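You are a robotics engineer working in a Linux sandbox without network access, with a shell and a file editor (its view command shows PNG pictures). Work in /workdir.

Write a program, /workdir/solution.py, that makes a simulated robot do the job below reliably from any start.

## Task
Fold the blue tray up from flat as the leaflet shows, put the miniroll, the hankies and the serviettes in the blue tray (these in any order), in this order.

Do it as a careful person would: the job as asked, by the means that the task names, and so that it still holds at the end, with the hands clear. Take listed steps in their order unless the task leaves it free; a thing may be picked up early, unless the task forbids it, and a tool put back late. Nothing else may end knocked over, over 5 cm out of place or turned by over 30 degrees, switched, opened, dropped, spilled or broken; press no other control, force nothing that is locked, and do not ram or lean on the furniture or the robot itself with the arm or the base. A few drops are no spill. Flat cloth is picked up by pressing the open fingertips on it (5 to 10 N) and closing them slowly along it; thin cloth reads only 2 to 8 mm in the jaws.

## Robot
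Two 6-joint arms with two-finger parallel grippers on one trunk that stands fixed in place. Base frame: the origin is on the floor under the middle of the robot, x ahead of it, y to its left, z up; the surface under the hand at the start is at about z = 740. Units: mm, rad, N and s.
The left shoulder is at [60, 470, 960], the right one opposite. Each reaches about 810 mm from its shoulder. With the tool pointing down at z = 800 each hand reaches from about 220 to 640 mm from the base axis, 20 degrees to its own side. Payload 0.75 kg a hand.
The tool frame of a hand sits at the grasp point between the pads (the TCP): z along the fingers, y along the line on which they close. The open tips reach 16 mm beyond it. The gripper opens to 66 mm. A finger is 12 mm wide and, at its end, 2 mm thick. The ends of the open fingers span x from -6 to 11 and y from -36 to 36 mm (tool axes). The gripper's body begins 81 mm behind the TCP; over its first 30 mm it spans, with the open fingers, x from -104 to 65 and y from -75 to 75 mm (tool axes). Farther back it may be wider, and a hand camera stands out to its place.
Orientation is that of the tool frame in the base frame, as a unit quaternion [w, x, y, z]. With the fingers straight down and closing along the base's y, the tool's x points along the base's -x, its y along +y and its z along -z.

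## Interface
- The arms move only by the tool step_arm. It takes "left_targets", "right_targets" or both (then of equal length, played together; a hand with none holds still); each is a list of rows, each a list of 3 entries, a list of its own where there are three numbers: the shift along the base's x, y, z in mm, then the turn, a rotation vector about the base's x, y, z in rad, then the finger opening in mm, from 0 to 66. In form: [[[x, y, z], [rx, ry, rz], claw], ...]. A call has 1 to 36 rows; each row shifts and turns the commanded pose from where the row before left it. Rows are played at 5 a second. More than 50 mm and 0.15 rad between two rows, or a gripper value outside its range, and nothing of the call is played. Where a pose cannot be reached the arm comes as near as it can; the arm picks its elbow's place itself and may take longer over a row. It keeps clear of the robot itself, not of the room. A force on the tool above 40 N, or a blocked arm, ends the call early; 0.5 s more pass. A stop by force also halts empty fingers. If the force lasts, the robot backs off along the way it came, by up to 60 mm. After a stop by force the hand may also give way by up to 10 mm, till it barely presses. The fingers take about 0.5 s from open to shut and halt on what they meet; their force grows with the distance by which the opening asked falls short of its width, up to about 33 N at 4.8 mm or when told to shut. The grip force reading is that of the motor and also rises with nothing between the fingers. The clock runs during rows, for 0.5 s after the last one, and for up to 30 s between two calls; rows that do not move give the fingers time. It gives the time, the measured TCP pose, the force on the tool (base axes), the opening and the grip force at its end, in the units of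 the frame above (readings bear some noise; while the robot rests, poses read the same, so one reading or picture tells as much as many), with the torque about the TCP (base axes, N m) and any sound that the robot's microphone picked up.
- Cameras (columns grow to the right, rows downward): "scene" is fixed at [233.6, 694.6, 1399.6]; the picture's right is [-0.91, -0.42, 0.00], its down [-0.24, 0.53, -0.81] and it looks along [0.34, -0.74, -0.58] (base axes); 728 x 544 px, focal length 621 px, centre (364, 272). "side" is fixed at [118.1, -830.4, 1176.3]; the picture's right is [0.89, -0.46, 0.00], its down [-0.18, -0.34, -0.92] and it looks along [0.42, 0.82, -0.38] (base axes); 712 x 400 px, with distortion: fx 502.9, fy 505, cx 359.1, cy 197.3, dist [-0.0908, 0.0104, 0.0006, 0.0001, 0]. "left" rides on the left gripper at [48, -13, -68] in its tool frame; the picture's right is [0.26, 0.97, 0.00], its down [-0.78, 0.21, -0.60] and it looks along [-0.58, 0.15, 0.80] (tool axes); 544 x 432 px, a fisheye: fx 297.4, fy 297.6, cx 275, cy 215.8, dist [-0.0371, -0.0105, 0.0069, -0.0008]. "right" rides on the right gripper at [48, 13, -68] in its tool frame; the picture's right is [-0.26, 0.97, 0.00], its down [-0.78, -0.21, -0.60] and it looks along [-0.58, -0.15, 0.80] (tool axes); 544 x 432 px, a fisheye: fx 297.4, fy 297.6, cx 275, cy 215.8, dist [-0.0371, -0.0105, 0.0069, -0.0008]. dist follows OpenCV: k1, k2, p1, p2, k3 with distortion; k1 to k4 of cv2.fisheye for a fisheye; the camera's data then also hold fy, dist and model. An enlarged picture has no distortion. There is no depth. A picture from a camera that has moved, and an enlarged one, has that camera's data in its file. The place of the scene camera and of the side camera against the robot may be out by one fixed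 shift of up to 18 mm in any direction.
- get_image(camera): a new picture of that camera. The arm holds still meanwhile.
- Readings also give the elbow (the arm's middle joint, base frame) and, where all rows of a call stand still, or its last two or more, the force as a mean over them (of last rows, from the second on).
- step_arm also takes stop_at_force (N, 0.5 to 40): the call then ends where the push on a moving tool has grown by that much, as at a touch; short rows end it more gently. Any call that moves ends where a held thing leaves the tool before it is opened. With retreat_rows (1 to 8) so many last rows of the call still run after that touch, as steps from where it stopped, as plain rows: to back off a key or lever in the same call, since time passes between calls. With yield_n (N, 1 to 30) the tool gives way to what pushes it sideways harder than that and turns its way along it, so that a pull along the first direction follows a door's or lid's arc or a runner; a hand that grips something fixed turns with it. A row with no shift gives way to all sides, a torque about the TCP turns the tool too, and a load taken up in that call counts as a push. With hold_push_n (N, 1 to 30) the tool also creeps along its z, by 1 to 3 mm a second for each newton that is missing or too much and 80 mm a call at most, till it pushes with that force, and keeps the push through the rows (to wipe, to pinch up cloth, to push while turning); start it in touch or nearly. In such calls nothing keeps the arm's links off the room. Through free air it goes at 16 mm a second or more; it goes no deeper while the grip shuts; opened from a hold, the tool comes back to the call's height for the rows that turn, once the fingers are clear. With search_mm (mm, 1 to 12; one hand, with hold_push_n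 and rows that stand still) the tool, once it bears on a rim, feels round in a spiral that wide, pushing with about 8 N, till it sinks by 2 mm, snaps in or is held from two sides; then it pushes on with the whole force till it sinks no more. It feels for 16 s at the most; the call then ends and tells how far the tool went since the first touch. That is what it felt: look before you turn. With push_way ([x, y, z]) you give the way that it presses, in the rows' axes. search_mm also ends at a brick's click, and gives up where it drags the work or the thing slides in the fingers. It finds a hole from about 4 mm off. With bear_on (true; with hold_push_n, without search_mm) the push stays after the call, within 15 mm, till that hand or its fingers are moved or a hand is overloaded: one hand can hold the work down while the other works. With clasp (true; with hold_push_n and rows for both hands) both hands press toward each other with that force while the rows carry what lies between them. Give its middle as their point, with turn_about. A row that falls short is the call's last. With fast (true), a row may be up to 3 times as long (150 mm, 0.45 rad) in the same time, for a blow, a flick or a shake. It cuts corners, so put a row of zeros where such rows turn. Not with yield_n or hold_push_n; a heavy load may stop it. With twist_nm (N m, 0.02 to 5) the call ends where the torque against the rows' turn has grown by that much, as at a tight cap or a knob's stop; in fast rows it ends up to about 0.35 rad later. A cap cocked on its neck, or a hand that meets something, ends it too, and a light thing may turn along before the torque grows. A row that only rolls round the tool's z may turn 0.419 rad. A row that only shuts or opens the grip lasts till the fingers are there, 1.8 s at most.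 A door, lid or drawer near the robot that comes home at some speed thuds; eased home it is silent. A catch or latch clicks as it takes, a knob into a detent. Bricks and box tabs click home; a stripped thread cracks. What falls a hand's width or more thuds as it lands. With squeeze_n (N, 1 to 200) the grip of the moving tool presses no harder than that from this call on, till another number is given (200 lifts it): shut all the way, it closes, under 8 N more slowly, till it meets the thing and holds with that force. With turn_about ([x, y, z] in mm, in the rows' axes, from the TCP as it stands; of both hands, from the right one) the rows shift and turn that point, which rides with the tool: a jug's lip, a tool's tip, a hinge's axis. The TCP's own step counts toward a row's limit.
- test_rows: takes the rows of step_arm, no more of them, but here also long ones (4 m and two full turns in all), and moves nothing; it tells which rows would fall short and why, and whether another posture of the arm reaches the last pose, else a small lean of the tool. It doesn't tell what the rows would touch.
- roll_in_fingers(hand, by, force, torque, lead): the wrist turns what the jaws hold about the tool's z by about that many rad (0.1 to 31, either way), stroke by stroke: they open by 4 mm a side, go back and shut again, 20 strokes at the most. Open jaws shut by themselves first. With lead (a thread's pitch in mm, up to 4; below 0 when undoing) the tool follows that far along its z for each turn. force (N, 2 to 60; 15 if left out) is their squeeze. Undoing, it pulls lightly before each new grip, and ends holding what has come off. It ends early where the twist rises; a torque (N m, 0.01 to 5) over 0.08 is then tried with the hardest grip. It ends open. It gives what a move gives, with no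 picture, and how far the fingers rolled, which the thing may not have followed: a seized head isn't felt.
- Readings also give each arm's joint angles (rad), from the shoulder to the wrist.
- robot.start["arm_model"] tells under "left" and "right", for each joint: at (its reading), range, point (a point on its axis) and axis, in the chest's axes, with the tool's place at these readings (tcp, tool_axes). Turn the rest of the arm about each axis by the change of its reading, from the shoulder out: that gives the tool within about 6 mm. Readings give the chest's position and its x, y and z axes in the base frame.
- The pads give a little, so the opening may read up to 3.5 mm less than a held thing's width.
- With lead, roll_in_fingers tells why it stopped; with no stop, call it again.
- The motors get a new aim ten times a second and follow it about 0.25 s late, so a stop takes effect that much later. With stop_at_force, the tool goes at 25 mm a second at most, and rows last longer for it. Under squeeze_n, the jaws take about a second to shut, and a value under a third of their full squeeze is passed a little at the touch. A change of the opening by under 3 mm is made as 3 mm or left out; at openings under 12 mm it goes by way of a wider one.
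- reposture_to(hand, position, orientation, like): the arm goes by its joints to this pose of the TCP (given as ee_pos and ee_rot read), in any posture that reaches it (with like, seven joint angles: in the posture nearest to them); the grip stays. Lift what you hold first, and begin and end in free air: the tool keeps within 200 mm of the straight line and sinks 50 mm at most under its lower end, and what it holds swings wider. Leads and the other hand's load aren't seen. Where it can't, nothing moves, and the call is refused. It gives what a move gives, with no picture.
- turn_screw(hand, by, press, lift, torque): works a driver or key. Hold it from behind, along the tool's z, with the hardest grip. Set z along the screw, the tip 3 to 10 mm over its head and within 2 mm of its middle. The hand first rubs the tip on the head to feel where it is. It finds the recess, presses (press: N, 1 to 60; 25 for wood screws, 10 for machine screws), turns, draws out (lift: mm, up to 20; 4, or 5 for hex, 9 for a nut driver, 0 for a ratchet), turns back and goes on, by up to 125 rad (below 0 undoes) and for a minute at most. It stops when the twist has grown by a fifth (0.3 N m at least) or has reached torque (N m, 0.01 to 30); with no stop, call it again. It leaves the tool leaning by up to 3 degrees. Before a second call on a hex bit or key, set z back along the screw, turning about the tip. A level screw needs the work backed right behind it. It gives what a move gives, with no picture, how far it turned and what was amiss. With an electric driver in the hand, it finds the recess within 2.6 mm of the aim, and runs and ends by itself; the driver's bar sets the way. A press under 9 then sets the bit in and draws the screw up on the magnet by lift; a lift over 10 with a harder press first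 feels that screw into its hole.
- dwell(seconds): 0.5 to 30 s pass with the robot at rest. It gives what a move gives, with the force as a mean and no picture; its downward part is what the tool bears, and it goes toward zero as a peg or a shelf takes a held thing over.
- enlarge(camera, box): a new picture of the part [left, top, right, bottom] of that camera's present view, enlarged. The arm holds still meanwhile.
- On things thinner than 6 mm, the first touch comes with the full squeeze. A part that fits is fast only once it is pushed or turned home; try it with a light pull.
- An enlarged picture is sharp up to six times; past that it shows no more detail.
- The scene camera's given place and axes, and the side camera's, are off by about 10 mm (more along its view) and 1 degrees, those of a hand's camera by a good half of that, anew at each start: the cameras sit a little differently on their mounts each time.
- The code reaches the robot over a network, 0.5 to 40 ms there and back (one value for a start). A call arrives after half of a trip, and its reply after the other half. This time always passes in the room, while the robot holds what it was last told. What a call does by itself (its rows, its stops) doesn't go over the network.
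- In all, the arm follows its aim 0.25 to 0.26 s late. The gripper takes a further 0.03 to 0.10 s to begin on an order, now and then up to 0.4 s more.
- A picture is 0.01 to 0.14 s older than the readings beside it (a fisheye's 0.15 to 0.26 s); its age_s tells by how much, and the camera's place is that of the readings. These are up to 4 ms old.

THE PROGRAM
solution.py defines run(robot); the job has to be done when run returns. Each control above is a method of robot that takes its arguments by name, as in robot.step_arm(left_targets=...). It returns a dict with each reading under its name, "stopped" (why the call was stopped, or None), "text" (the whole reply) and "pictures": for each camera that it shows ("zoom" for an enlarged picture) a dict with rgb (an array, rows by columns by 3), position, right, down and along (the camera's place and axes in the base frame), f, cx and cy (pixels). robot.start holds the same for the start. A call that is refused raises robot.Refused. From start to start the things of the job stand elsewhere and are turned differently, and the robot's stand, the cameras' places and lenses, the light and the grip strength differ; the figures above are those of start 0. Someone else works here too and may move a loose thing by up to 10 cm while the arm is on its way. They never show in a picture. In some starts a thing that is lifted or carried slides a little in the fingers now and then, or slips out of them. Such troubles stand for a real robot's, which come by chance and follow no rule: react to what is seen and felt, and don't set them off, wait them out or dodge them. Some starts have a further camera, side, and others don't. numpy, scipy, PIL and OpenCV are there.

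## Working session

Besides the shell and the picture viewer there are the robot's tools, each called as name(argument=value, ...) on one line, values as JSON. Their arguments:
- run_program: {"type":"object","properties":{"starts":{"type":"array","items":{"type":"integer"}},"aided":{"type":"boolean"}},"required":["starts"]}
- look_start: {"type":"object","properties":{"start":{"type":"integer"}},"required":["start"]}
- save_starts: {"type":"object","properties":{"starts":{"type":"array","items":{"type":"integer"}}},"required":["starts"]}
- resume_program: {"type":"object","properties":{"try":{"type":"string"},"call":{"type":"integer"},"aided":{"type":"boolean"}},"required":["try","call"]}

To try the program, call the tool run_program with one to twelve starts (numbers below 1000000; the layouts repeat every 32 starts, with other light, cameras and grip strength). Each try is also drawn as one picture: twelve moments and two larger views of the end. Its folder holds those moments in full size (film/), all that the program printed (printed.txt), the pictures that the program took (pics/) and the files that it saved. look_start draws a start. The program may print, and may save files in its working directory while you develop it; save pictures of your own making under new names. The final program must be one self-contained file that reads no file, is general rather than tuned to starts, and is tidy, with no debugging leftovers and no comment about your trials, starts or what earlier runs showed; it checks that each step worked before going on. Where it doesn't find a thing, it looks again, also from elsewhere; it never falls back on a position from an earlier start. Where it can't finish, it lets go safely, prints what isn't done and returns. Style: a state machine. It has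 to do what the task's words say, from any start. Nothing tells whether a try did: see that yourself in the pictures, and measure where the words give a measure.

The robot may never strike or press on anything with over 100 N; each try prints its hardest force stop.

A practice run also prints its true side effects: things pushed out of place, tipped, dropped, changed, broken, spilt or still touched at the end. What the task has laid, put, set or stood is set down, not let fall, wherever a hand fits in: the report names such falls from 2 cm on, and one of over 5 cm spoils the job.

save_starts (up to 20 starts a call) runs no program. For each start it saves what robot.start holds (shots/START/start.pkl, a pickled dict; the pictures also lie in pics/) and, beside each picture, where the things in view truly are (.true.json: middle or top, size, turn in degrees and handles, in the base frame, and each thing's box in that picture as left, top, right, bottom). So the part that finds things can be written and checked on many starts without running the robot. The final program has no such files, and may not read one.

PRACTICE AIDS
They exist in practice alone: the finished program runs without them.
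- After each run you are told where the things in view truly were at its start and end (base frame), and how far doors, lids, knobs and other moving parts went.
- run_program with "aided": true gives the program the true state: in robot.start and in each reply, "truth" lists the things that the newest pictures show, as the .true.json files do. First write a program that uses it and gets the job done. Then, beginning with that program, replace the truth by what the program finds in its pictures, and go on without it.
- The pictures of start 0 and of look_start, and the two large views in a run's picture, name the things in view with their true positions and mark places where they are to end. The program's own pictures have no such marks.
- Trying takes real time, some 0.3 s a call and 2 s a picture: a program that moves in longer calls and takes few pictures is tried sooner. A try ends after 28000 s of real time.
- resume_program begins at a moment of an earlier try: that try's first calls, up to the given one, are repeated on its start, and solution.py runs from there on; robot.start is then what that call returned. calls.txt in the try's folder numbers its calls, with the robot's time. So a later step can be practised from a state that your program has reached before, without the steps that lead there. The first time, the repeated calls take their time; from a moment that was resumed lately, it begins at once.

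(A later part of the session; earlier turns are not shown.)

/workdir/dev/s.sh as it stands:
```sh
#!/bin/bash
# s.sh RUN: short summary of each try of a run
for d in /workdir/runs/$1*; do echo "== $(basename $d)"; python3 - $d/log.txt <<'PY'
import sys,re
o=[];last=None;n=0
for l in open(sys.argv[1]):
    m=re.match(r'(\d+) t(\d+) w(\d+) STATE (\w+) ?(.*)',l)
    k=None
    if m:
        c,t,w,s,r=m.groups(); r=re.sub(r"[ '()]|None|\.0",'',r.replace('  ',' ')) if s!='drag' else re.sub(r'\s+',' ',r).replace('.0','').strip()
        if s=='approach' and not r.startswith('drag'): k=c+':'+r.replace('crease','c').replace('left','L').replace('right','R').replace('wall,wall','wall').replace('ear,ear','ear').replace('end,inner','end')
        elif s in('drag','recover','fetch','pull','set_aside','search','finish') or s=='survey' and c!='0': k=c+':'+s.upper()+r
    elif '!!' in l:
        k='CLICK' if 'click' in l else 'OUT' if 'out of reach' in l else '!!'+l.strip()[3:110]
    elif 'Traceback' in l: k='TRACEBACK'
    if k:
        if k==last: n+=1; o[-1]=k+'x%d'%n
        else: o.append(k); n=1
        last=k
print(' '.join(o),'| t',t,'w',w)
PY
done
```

```bash
cd /workdir && dev/s.sh 068 | tail -30; wc -l src/*
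```

```text
== 068_start95
387:FETCHminiroll OUTx3 396:SET_ASIDE OUTx42 444:FETCHminiroll 465:FINISH | t 664 w 108
  268 src/a_arm.py
  392 src/b_see.py
  153 src/c_things.py
  296 src/d_steps.py
  195 src/e_hands.py
  534 src/f_job.py
 1838 total
```

```bash
cd /workdir && cat src/a_arm.py src/b_see.py
```

```text
"""Folds a card tray up from its flat blank and packs a roll and two packs into it.

Lengths are in mm and forces in N; angles are in degrees where poses of the job are
named and in radians inside the kinematics. The tray's own axes are X across it (away
from the robot) and Y along it (to the left).
"""
import collections
import itertools

import cv2
import numpy as np
from scipy import ndimage
from scipy.spatial.transform import Rotation

rad, deg = np.radians, np.degrees
X, Y, Z = np.eye(3)
NO_PUSH = np.zeros(3)
TABLE = 740.0
SIDE = {"left": 1, "right": -1}
OTHER = {"left": "right", "right": "left"}
HAND_AT = {1: "left", -1: "right"}


# ---------------------------------------------------------------- geometry

def norm(v):
    return float(np.linalg.norm(v))


def unit(v):
    return np.asarray(v, float) / max(norm(v), 1e-9)


def turn(v):
    """Rotation matrix of a rotation vector."""
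    return cv2.Rodrigues(np.asarray(v, float))[0]


def turn_of(R):
    return Rotation.from_matrix(R).as_rotvec()


def level(angle):
    """Level unit vector at an angle from the x axis."""
    return np.array([np.cos(angle), np.sin(angle), 0.0])


def wrapped(angle, period):
    return (angle + period / 2) % period - period / 2


def posture(back, lean=0.0, tilt=0.0):
    """Hand pointing down with its x axis along the level direction `back`; the fingers
    swing by `lean` degrees toward that axis and by `tilt` degrees along the jaws' line."""
    return np.c_[back, np.cross(-Z, back), -Z] @ turn(-X * rad(tilt)) @ turn(Y * rad(lean))


# ---------------------------------------------------------------- arms

JOINTS = [0, 1, 3, 4, 5, 6]
UPPER_ARM, FOREARM, WRIST_TO_TCP, CRANK = 305.9, 300.0, 199.8, 0.1974
TOOL_AXES = np.array([[0, 0, 1], [0, 1, 0], [-1, 0, 0.0]])
STIFFNESS = np.array([60, 140, 170, 15, 30, 10.0])
FINGERTIP = np.array([0, 0, 16.0])
WRIST_TO_TIP = WRIST_TO_TCP + FINGERTIP[2]
REACH, WRIST_BEND, WRIST_ROLL = 583.0, 0.2, 2.92
SHOULDER = {name: np.array([60, 470 * side, 960.0]) for name, side in SIDE.items()}


def finger_points(jaws, side):
    """Points round one finger, from the middle of the fingertips in tool axes."""
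    return np.array([(x * min(6 + 0.3 * up, 27), side * (jaws / 2 + y * (2 + min(0.27 * up, 25))), -up)
                     for up in range(0, 97, 16) for x in (-1, 0, 1) for y in (0, 1)])


class Arm:
    """One arm: its kinematics, its errors as far as known, and the plan it follows.

    Plans are made for the true hand. `offset` (true minus read joint angles) and a model
    of how the soft joints come to rest off their aim turn them into commands.
    """

    def __init__(self, name, reading):
        self.name = name
        self.mirror = -SIDE[name]
        self.shoulder = SHOULDER[name]
        self.offset = np.zeros(6)
        self.point = FINGERTIP
        self.jaws = min(reading[name + "_grip_width"], 66)
        self.read(reading)
        self.restart()

    def chain(self, q):
        """TCP, tool axes, joint axes and a point on each joint's axis."""
        m = self.mirror
        A = turn(Z * m * q[0])
        elbow = self.shoulder + A @ turn(Y * (q[1] + CRANK)) @ Z * UPPER_ARM
        B = A @ turn(Y * (q[1] + q[2] - np.pi / 2))
        wrist = elbow + B[:, 0] * FOREARM
        C = B @ turn(X * m * q[3])
        D = C @ turn(Y * q[4])
        R = D @ turn(X * m * q[5]) @ TOOL_AXES
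        axes = np.array([m * Z, A[:, 1], A[:, 1], m * B[:, 0], C[:, 1], m * D[:, 0]])
        points = np.array([self.shoulder, self.shoulder, elbow, wrist, wrist, wrist])
        return wrist + R[:, 2] * WRIST_TO_TCP, R, axes, points

    def solve(self, tcp, R, near=None):
        """Joint angles for a pose of the TCP, the wrist's nearest to `near`."""
        w = tcp - R[:, 2] * WRIST_TO_TCP - self.shoulder
        d = min(norm(w), UPPER_ARM + FOREARM - 0.01)
        pan = np.arctan2(w[1], w[0])
        lift = np.arctan2(np.hypot(w[0], w[1]), w[2]) - np.arccos(
            (UPPER_ARM ** 2 + d * d - FOREARM ** 2) / (2 * UPPER_ARM * d))
        bend = np.arccos((d * d - UPPER_ARM ** 2 - FOREARM ** 2) / (2 * UPPER_ARM * FOREARM))
        M = (turn(Z * pan) @ turn(Y * (lift + bend - np.pi / 2))).T @ R @ TOOL_AXES.T
        m = self.mirror
        q = np.array([m * pan, lift - CRANK, bend + CRANK, m * np.arctan2(M[1, 0], -M[2, 0]),
                      np.arccos(np.clip(M[0, 0], -1, 1)), m * np.arctan2(M[0, 1], M[0, 2])])
        if near is None:
            return q
        options = [q, q * [1, 1, 1, 1, -1, 1] + [0, 0, 0, np.pi, 0, np.pi]]
        for option in options:
            option[3:] = near[3:] + wrapped(option[3:] - near[3:], 2 * np.pi)
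        return min(options, key=lambda option: abs(option - near).sum())

    def reachable(self, tip, R, reach=REACH):
        """The place nearest to `tip`, at its height, that the fingertips reach with ease."""
        w = tip - R[:, 2] * WRIST_TO_TIP - self.shoulder
        excess = np.hypot(w[0], w[1]) - np.sqrt(reach ** 2 - w[2] ** 2)
        return tip - unit(w * [1, 1, 0]) * max(excess, 0)

    def read(self, reading):
        w, x, y, z = reading[self.name + "_ee_rot"]
        self.read_pose = (np.array(reading[self.name + "_ee_pos"]),
                          Rotation.from_quat([x, y, z, w]).as_matrix())
        self.read_q = self.solve(*self.read_pose, np.array(reading[self.name + "_joint angles"])[JOINTS])
        self.force = np.array(reading[self.name + "_contact_force"])
        self.torque = np.array(reading[self.name + "_ft_torque"])
        self.width = reading[self.name + "_grip_width"]
        self.grip_force = reading[self.name + "_finger_force"]

    def where(self, point=None):
        """Where a point of the hand (the working point, if none is given) truly is."""
        tcp, R = self.chain(self.read_q + self.offset)[:2]
        return tcp + R @ (self.point if point is None else point)

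    def axes(self):
        return self.chain(self.read_q + self.offset)[1]

    def lag(self):
        return self.where() - self.tip

    def stretch(self, tip, R):
        """Distance from the shoulder to the wrist at a pose of the fingertips."""
        return norm(tip - R[:, 2] * WRIST_TO_TIP - self.shoulder)

    def restart(self, push=NO_PUSH):
        """Plans on from the measured pose, in which the robot holds the arm after a stop."""
        self.q = self.read_q + self.offset
        self.tip, self.R = self.where(), self.axes()
        self.push = push
        self.heading = np.zeros(6)
        self.sent = self.chain(self.read_q - self.give())[:2]

    def work_with(self, point):
        """Makes another point of the hand the one that waypoints place."""
        self.tip = self.tip + self.R @ (point - self.point)
        self.point = np.array(point, float)

    def give(self):
        """How far the joints rest from their aim: by weight, friction and the planned push."""
        tcp, R, axes, points = self.chain(self.q)
        torque = lambda at, force: np.cross(axes, at - points) @ force / 1000
        weight = (torque(points[2], -2.8 * Z) * [1, 1, 0, 0, 0, 0] + torque(points[3], -2.5 * Z)
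                  + torque(tcp + R @ [-15, 0, -115], -2.1 * Z))
        play = np.array([1.7, 5.2 * abs(weight[1]), 6.8, 2, 4, 2]) * 1e-3
        return (weight - torque(self.tip, self.push)) / STIFFNESS - play * self.heading

    def plan(self, waypoints, speed, rate):
        """Cuts waypoints (tip, axes, jaws, push; None keeps a value) into rows.

        High above the table, wide turns go by the joints, which keeps the wrist off its ends.
        """
        now, steps = [self.tip, self.R, self.jaws, self.push], []
        for waypoint in waypoints:
            goal = [old if new is None else new
                    for old, new in itertools.zip_longest(now, waypoint)]
            shift, swing, gain = goal[0] - now[0], turn_of(goal[1] @ now[1].T), goal[3] - now[3]
            count = max(1, norm(shift) / speed, norm(swing) / rate, norm(gain) / 3)
            begin = self.solve(now[0] - now[1] @ self.point, now[1], None if steps else self.q)
            change = self.solve(goal[0] - goal[1] @ self.point, goal[1]) - begin
            by_joints = now[0][2] > TABLE + 110 and norm(change[3:]) > 0.6
            count = int(np.ceil(max(count, by_joints * norm(change[3:]) / rate)))
            for part in np.arange(1, count + 1) / count:
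                R = self.chain(begin + change * part)[1] if by_joints else turn(swing * part) @ now[1]
                jaws = goal[2] if min(now[2], goal[2]) < 12 else round(now[2] + (goal[2] - now[2]) * part)
                steps.append((now[0] + shift * part, R, jaws, now[3] + gain * part))
            now = goal
        return steps

    def row(self, step):
        self.tip, self.R, self.jaws, self.push = step
        q = self.solve(self.tip - self.R @ self.point, self.R, self.q)
        self.heading = np.clip(self.heading + (q - self.q) / 0.002, -1, 1)
        self.q = q
        tcp, R = self.chain(q - self.offset - self.give())[:2]
        shift, swing = tcp - self.sent[0], turn_of(R @ self.sent[1].T)
        shift = unit(shift) * min(norm(shift), 49.5)
        swing = unit(swing) * min(norm(swing), 0.149)
        self.sent = self.sent[0] + shift, turn(swing) @ self.sent[1]
        return [shift.tolist(), swing.tolist(), float(self.jaws)]

    def learn(self):
        """At rest in free air: takes most of the miss into the next commands."""
        tcp, R = self.chain(self.q - self.offset)[:2]
        self.sent = (self.sent[0] + 0.6 * (self.read_pose[0] - tcp),
                     turn(0.6 * turn_of(self.read_pose[1] @ R.T)) @ self.sent[1])


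class Jolt(Exception):
    """A move was cut short, by the force limit or by a carried thing slipping out."""


class Body:
    """Both arms, moved together along waypoints."""

    def __init__(self, robot):
        self.robot = robot
        self.arms = {name: Arm(name, robot.start) for name in SIDE}
        self.clicks = 0
        self.carrying = False

    def take(self, reply):
        for arm in self.arms.values():
            arm.read(reply)
        self.clicks += sum(line.count("click") for line in reply["text"].split("\n") if "heard" in line)

    def go(self, paths, speed=35, rate=0.14, rest=0, free=False, **options):
        """Follows the waypoints of each hand in `paths`, `speed` mm and `rate` rad a row."""
        plans = {name: self.arms[name].plan(path, speed, rate) for name, path in paths.items()}
        length = max(map(len, plans.values())) + rest
        for plan in plans.values():
            plan += plan[-1:] * (length - len(plan))
        done = 0
        while done < length:
            rows = {name + "_targets": [self.arms[name].row(step) for step in plan[done:done + 36]]
                    for name, plan in plans.items()}
            reply = self.robot.step_arm(**rows, **options)
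            self.take(reply)
            if reply["stopped"] and (self.carrying or "left the tool" not in reply["text"]):
                for arm in self.arms.values():
                    arm.restart()
                raise Jolt(reply["stopped"])
            reached = done + 36
            if reply["stopped"] or "out of reach" in reply["text"]:
                free = False
                for name, plan in plans.items():
                    arm = self.arms[name]
                    arm.restart(NO_PUSH if reply["stopped"] else arm.push)
                    gaps = [norm(tip - arm.tip) + 100 * norm(R - arm.R) for tip, R, *_ in plan[done:done + 36]]
                    reached = min(reached, done + 1 + int(np.argmin(gaps)))
            done = reached
        if free:
            for name in plans:
                self.arms[name].learn()

    def dwell(self, seconds):
        self.take(self.robot.dwell(seconds=seconds))


# ---------------------------------------------------------------- pictures

CELL = 8.0
MAP = np.stack(np.meshgrid(np.arange(80, 900, CELL), np.arange(-680, 681, CELL), TABLE, indexing="ij"), -1)[:, :, 0]


def away_from(point):
    """Level distance of each cell of the map from a point."""
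    return np.linalg.norm((MAP - point)[..., :2], axis=-1)


def climb(state, spread, score, rounds, loyalty=0):
    """Tries each number of `state` within its spread, ever finer, and keeps the best score."""
    home = state.copy()
    for width in 0.55 ** np.arange(rounds):
        for index in np.flatnonzero(spread):
            values = state[index] + spread[index] * width * np.linspace(-1, 1, 13)
            away = abs(values - home[index]) / spread[index]
            values, scores = values[away <= 1.001], []
            for state[index] in values:
                scores.append(score())
            state[index] = values[np.argmax(scores - loyalty * away[away <= 1.001])]


class Camera:
    """A camera and how far it truly sits from its given place (shift, turn)."""

    def __init__(self, arm=None):
        self.arm = arm
        self.error = np.zeros(6)
        self.doubt = np.repeat([6, rad(0.5)] if arm else [15, rad(1.2)], 3)


class Picture:
    """A picture sorted into colours, with the geometry to project into it."""

    def __init__(self, data, camera):
        self.data, self.camera, self.arm = data, camera, camera.arm
        u, _, v = np.linalg.svd(np.c_[data["right"], data["down"], data["along"]])
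        self.given = np.array(data["position"], float), u @ v
        self.q = self.arm.read_q if self.arm else None
        rgb = cv2.GaussianBlur(data["rgb"].astype(np.float32), (0, 0), 0.7)
        red, green, blue = np.moveaxis(np.log(rgb + 8), -1, 0)
        self.shape = red.shape
        self.bright = rgb.max(-1)
        self.cool, self.green = blue - red, green - (red + blue) / 2
        self.blueness = (rgb[..., 2] - rgb[..., 0]) / (rgb[..., 2] + rgb[..., 0] + 20)
        vivid = np.median(np.r_[self.cool[self.cool > 0.45], np.zeros(500)])
        self.blue = ((self.cool > max(0.26, 0.38 * vivid))
                     & (self.green > -0.08) & (self.green < 0.12 + 0.12 * self.cool))
        self.warm = (self.cool < -0.14) & (self.bright > 25)
        self.place(np.zeros(6))
        self.clear = self.beside_fingers()
        self.blue &= self.clear
        self.warm &= self.clear
        self.sort_against_table(rgb[..., 1])
        self.vote = cv2.resize(self.blue.astype(np.float32) - self.warm, None, fx=0.25, fy=0.25,
                               interpolation=cv2.INTER_AREA)

    def beside_fingers(self):
        """Mask without the hand's own fingers, which a colour cast can make pass for card or table."""
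        if not self.arm:
            return np.ones(self.shape, bool)
        tip, R = self.arm.where(FINGERTIP), self.arm.axes()
        outlines = [self.project(tip + finger_points(self.arm.width, side)[:-6] @ R.T) for side in (-1, 1)]
        return self.cover([cv2.convexHull(outline.astype(np.float32))[:, 0] for outline in outlines]) == 0

    def sort_against_table(self, light):
        """Masks for wood, wrappers and labels, judged against the table's own colour."""
< truncated lines 340-358 >
..."""Works out where the camera truly was, from the errors as now known and its arm's slack."""
        position, axes = self.given
        self.slack, self.mount = slack, np.eye(3)
        if self.arm:
            read_tcp, read_R = self.arm.chain(self.q)[:2]
            tcp, self.mount, *self.joints = self.arm.chain(self.q + self.arm.offset + self.slack)
            swing = self.mount @ read_R.T
            position, axes = tcp + swing @ (position - read_tcp), swing @ axes
        self.position = position + self.mount @ self.camera.error[:3]
        self.axes = turn(self.mount @ self.camera.error[3:]) @ axes

    def project(self, points):
        data = self.data
        x, y, z = np.moveaxis((points - self.position) @ self.axes, -1, 0)
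        if data.get("model") == "fisheye":
            r = np.maximum(np.hypot(x, y), 1e-9)
            angle = np.minimum(np.arctan2(r, z), 1.5)
            scale = angle * np.polyval([*data["dist"][::-1], 1], angle ** 2) / r
        else:
            scale = 1 / np.maximum(z, 1)
        return np.stack([data["cx"] + data["f"] * x * scale,
                         data["cy"] + data.get("fy", data["f"]) * y * scale], -1)

    def mm_per_pixel(self, point):
        return norm(point - self.position) / self.data["f"]

    def at(self, layer, pixels, outside=0):
        """A layer's nearest values at some pixels."""
        u, v = np.moveaxis(np.rint(pixels).astype(int), -1, 0)
        inside = (u >= 0) & (v >= 0) & (u < self.shape[1]) & (v < self.shape[0])
        return np.where(inside, layer[v * inside, u * inside], outside)

    def cover(self, polygons, scale=1.0):
        """Mask of what the polygons (in pixels) cover."""
        mask = np.zeros(self.shape if scale == 1 else self.vote.shape, np.uint8)
        for polygon in polygons:
            corners = np.clip((polygon + 0.5) * scale - 0.5, -9000, 9000) * 16
            cv2.fillPoly(mask, [corners.astype(np.int32)], 1, shift=4)
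        return mask

    def blue_edges(self, pixels, normals, reach):
        """Along each normal: how far off blue ends on something warm, and whether it does."""
        steps = np.arange(-reach - 3, reach + 3.1, 0.5)
        u, v = np.moveaxis(pixels[:, None] + normals[:, None] * steps[:, None], -1, 0)
        line = ndimage.map_coordinates(self.blueness, [v, u], order=1, cval=0)
        blue, warm = (self.at(layer, np.stack([u, v], -1), False) for layer in (self.blue, self.warm))
        steps, fall = steps[6:-6], np.maximum(line[:, 4:-8] - line[:, 8:-4], 0)
        score = fall * (blue[:, :-12] & warm[:, 12:]) * (1 - 0.4 * abs(steps) / reach)
        weight = (fall * (abs(steps - steps[score.argmax(1), None]) <= 1.5)) ** 2
        return weight @ steps / np.maximum(weight.sum(1), 1e-9), score.max(1) > 0.05


# ---------------------------------------------------------------- the tray

CARD = 2.8
WALL_HINGE, WALL_EDGE, EAR_HINGE = 66.5, 130.5, 105.0
END_HINGE, TOP_HINGE, INNER_HINGE, INNER_EDGE = 108.4, 171.4, 178.1, 240.6


def blank_panels():
    """name: (parent, a point on the hinge, the way away from it, corners), parents first."""
    strip = lambda a, y0, b, y1: np.array([(-a, y0), (a, y0), (b, y1), (-b, y1)])
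    panels = {"base": (None, None, None, strip(WALL_HINGE, -END_HINGE, WALL_HINGE, END_HINGE))}
    for sx in (-1, 1):
        corners = strip(104.5, sx * WALL_HINGE, 104.5, sx * WALL_EDGE)[:, ::-1]
        panels["wall", sx] = "base", sx * WALL_HINGE * X, sx * X, corners
        for sy in (-1, 1):
            corners = np.array([(68.5, 104.5), (128.3, 104.5), (126.4, 143), (112.7, 167.8), (71, 167.8)])
            panels["ear", sx, sy] = ("wall", sx), sy * EAR_HINGE * Y, sy * Y, corners * (sx, sy)
    for sy in (-1, 1):
        parent = "base"
        for name, a, y0, b, y1 in (("outer", 67, END_HINGE, 67, TOP_HINGE),
                                   ("top", 66, TOP_HINGE, 65, INNER_HINGE),
                                   ("inner", 63.7, INNER_HINGE, 62.2, INNER_EDGE)):
            panels[name, sy] = parent, sy * y0 * Y, sy * Y, strip(a, sy * y0, b, sy * y1)
            parent = name, sy
    return panels


def panel_rims(spacing=11):
    """Points round all panels: place, way along the rim, panel number, whether at a corner."""
    rows = []
    for number, (*_, corners) in enumerate(PANELS.values()):
        for a, b in zip(corners, np.roll(corners, -1, 0)):
            count = int(np.ceil(norm(b - a) / spacing))
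            rows += [(np.r_[a + (b - a) * i / count, 0], np.r_[unit(b - a), 0], number, i == 0)
                     for i in range(count)]
    return [np.array(column) for column in zip(*rows)]


PANELS = blank_panels()
HINGES = list(PANELS)[1:]
RIM, RIM_WAY, RIM_PANEL, RIM_CORNER = panel_rims()
PANEL_STARTS = np.flatnonzero(np.diff(RIM_PANEL)) + 1


def hangs_on(panel, hinge):
    return panel is not None and (panel == hinge or hangs_on(PANELS[panel][0], hinge))


CARRIED = np.array([[hangs_on(panel, hinge) for hinge in HINGES] for panel in PANELS])


class Tray:
    """The tray as x, y, yaw and the angles of its twelve creases."""

    def __init__(self, x=0.0, y=0.0, yaw=0.0):
        self.state = np.r_[x, y, yaw, np.zeros(len(HINGES))]

    def __getitem__(self, hinge):
        return float(deg(self.state[3 + HINGES.index(hinge)]))

    def __setitem__(self, hinge, degrees):
        self.state[3 + HINGES.index(hinge)] = rad(degrees)

    def moved(self, pose):
        other = Tray()
        other.state = np.r_[pose, self.state[3:]]
        return other

    @property
    def axes(self):
        return turn(Z * self.state[2])

    def at(self, x, y, z):
        """A place in the tray's axes, z above the table, in the base frame."""
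        return np.r_[self.state[:2], TABLE] + self.axes @ [x, y, z]

    def local(self, point):
        return (point - self.at(0, 0, 0)) @ self.axes

    def frames(self):
        """Turn and shift of each panel, and an axis and a point for each crease."""
        frames, creases = {"base": (self.axes, self.at(0, 0, CARD / 2))}, []
        for hinge, angle in zip(HINGES, self.state[3:]):
            parent, point, away, _ = PANELS[hinge]
            R, t = frames[parent]
            axis = np.array([away[1], -away[0], 0])
            folded = R @ turn(axis * angle)
            frames[hinge] = folded, t + (R - folded) @ point
            creases.append((R @ axis, t + R @ point))
        return [np.array(column) for column in (*zip(*frames.values()), *zip(*creases))]

    def rim(self, eye):
        """The rim points on the faces that look toward `eye`, and the rim's ways."""
        R, t = self.frames()[:2]
        facing = np.sign(np.sum((eye - t) * R[:, :, 2], 1))[:, None]
        t = t + facing * R[:, :, 2] * CARD / 2
        R = R[RIM_PANEL]
        return np.einsum("nij,nj->ni", R, RIM) + t[RIM_PANEL], np.einsum("nij,nj->ni", R, RIM_WAY)

    def overlap(self, pictures):
        """Blue less table-coloured area (mm2) that the tray would cover in the pictures."""
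        total = 0.0
        for picture in pictures:
            pixels = picture.project(self.rim(picture.position)[0])
            mask = picture.cover(np.split(pixels, PANEL_STARTS), 0.25)
            total += cv2.sumElems(mask * picture.vote)[0] * (4 * picture.mm_per_pixel(self.at(0, 0, 0))) ** 2
        return total

    def silhouette(self, picture):
        """Rim points on the outline in a picture: numbers, pixels and outward normals.

        Panels seen edge-on show their brown rim instead of a blue face, and are left out.
        """
        points, ways = self.rim(picture.position)
        pixels = picture.project(points)
        polygons = np.split(pixels, PANEL_STARTS)
        mask = picture.cover(polygons)
        edge_on = [abs(unit(rim.mean(0) - picture.position) @ R[:, 2]) < 0.14
                   for rim, R in zip(np.split(points, PANEL_STARTS), self.frames()[0])]
        normals = (picture.project(points + ways) - pixels)[:, ::-1] * [1, -1]
        normals /= np.maximum(np.linalg.norm(normals, axis=1), 1e-9)[:, None]
        covered = lambda away: picture.at(mask, pixels + normals * away, 2)
        normals *= np.where(covered(2.5) == 1, -1, 1)[:, None]
        gap = 6 / picture.mm_per_pixel(self.at(0, 0, 0)) + 3
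        unclear = cv2.dilate(picture.cover(itertools.compress(polygons, edge_on)), np.ones((2 * int(gap),) * 2))
        chosen = np.flatnonzero((covered(-2.5) == 1) & (covered(2.5) == 0) & (covered(gap) == 0)
                                & (picture.at(unclear, pixels) == 0) & ~RIM_CORNER)
        return chosen, pixels[chosen], normals[chosen]

    def match(self, picture, reach):
        """Outline points paired with the edges seen within `reach` mm of them."""
        chosen, pixels, normals = self.silhouette(picture)
        if len(chosen) == 0:
            return chosen, pixels, normals
        reach = np.clip(np.round(reach / picture.mm_per_pixel(self.at(0, 0, 0))), 3, 45)
        off, found = picture.blue_edges(pixels, normals, reach)
        return chosen[found], (pixels + normals * off[:, None])[found], normals[found]

    def agreement(self, pictures):
        """How many outline points the pictures bear out, and how many they speak against."""
        good = bad = 0
        for picture in pictures:
            _, pixels, normals = self.silhouette(picture)
            margin = normals * (4 / picture.mm_per_pixel(self.at(0, 0, 0)) + 1)
            look = lambda layer, side: picture.at(layer, pixels + side * margin, False)
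            good += np.sum(look(picture.blue, -1) & look(picture.warm, 1))
            bad += np.sum(look(picture.warm, -1) | look(picture.blue, 1))
        return good, bad


# ---------------------------------------------------------------- fitting

JOINT_DOUBT = rad([2, 1, 1, 5, 1.5, 5])
JOINT_SLACK = rad([0.3, 0.15, 0.15, 0.5, 0.4, 0.5])


def levers(points, pulls, axes, pivots):
    """Effect of small turns about some axes on residuals that grow along `pulls`."""
    return np.einsum("nkj,kj->nk", np.cross(points[:, None] - pivots, pulls[:, None]), axes)


class Fit:
    """Least squares on the tray's outline in some pictures.

    The tray's state and a little slack in the joints of each picture are always free;
    with `calibrating`, so are the errors of the arms and cameras.
    """

    def __init__(self, tray, doubt, pictures, calibrating=False):
        self.tray, self.pictures = tray, pictures
        self.blocks = [(tray.state, tray.state.copy(), doubt)]
        self.blocks += [(picture.slack, 0, JOINT_SLACK) for picture in pictures if picture.arm]
        self.arms = []
        if calibrating:
            cameras = list(dict.fromkeys(picture.camera for picture in pictures))
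            self.arms = [camera.arm for camera in cameras if camera.arm]
            self.blocks += [(camera.error, 0, camera.doubt) for camera in cameras]
            self.blocks += [(arm.offset, 0, JOINT_DOUBT) for arm in self.arms]
        self.doubt = np.concatenate([doubt for _, _, doubt in self.blocks])

    def rows(self, *parts):
        """Jacobian rows from (block, columns) pairs; blocks that are not free drop out."""
        given = {id(block): columns for block, columns in parts}
        count = len(parts[0][1])
        return np.hstack([given.get(id(block), np.zeros((count, len(block)))) for block, _, _ in self.blocks])

    def edge_terms(self, picture, chosen, edges, normals, tolerance):
        tray, scale = self.tray, picture.mm_per_pixel(self.tray.at(0, 0, 0))
        points = tray.rim(picture.position)[0][chosen]
        miss = lambda shift: np.sum((picture.project(points + shift) - edges) * normals, 1)
        error = miss(0)
        pulls = np.stack([miss(axis) - error for axis in np.eye(3)], 1)
        creases = levers(points, pulls, *tray.frames()[2:]) * CARRIED[RIM_PANEL[chosen]]
        parts = [(tray.state, np.c_[pulls[:, :2], levers(points, pulls, Z[None], tray.at(0, 0, 0)), creases]),
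                 (picture.camera.error,
                  -np.c_[pulls @ picture.mount, levers(points, pulls, picture.mount.T, picture.position)])]
        if picture.arm:
            joints = -levers(points, pulls, *picture.joints)
            parts += [(picture.slack, joints), (picture.arm.offset, joints)]
        weight = 1 / np.hypot(0.6, 0.6 / scale) / np.hypot(1, error * scale / tolerance)
        return self.rows(*parts) * weight[:, None], error * weight

    def arm_terms(self):
        """The fingertips are never far from where they are read."""
        doubt = np.array([5, 5, 3.0])
        for arm in self.arms:
            read = np.array([400, SIDE[arm.name] * 120, TABLE])
            tcp, R, axes, pivots = arm.chain(arm.solve(read + FINGERTIP, posture(-X)) + arm.offset)
            tip = tcp + R @ FINGERTIP
            yield self.rows((arm.offset, np.cross(axes, tip - pivots).T)) / doubt[:, None], (tip - read) / doubt

    def run(self, reaches):
        """Pairs the outline with edges within ever shorter reaches (mm) and solves."""
        for reach in reaches:
            matches = [self.tray.match(picture, reach) for picture in self.pictures]
            for tolerance in (reach / 2, reach / 4):
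                terms = [self.edge_terms(picture, *match, max(tolerance, 1))
                         for picture, match in zip(self.pictures, matches)]
                J, error = map(np.concatenate, zip(*terms, *self.arm_terms()))
                J = J * self.doubt
                prior = np.concatenate([(block - mean) / doubt for block, mean, doubt in self.blocks])
                step = -np.linalg.solve(J.T @ J + np.eye(len(prior)), J.T @ error + prior) * self.doubt
                for block, _, _ in self.blocks:
                    block += step[:len(block)]
                    step = step[len(block):]
                for picture in self.pictures:
                    picture.place(picture.slack)


def footprint(polygons, half):
    """Raster of polygons seen from above, `half` cells to each side of the origin."""
    mask = np.zeros(2 * np.broadcast_to(half, 2) + 1, np.uint8)
    for polygon in polygons:
        corners = (polygon[:, :2] / CELL + half)[:, ::-1]
        cv2.fillPoly(mask, [np.rint(corners * 16).astype(np.int32)], 1, shift=4)
    return mask


def find_tray(tray, pictures):
    """Puts the tray where its plan view best covers blue and is ringed by the table."""
    votes = np.zeros(MAP.shape[:2], np.float32)
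    for picture in pictures:
        votes += picture.at(picture.blue * 1.0 - picture.warm, picture.project(MAP))
    best = -np.inf
    for yaw in rad(np.arange(-90, 90, 5)):
        inside = footprint(np.split(tray.moved([0, 0, yaw]).rim(Z * 1e4)[0], PANEL_STARTS), 38)
        template = 2.0 * inside - cv2.dilate(inside, np.ones((9, 9), np.uint8))
        score = cv2.filter2D(votes, -1, template, borderType=cv2.BORDER_CONSTANT)
        if score.max() > best:
            best, pose = score.max(), [*MAP.reshape(-1, 3)[score.argmax(), :2], yaw]
    tray.state[:3] = pose
```

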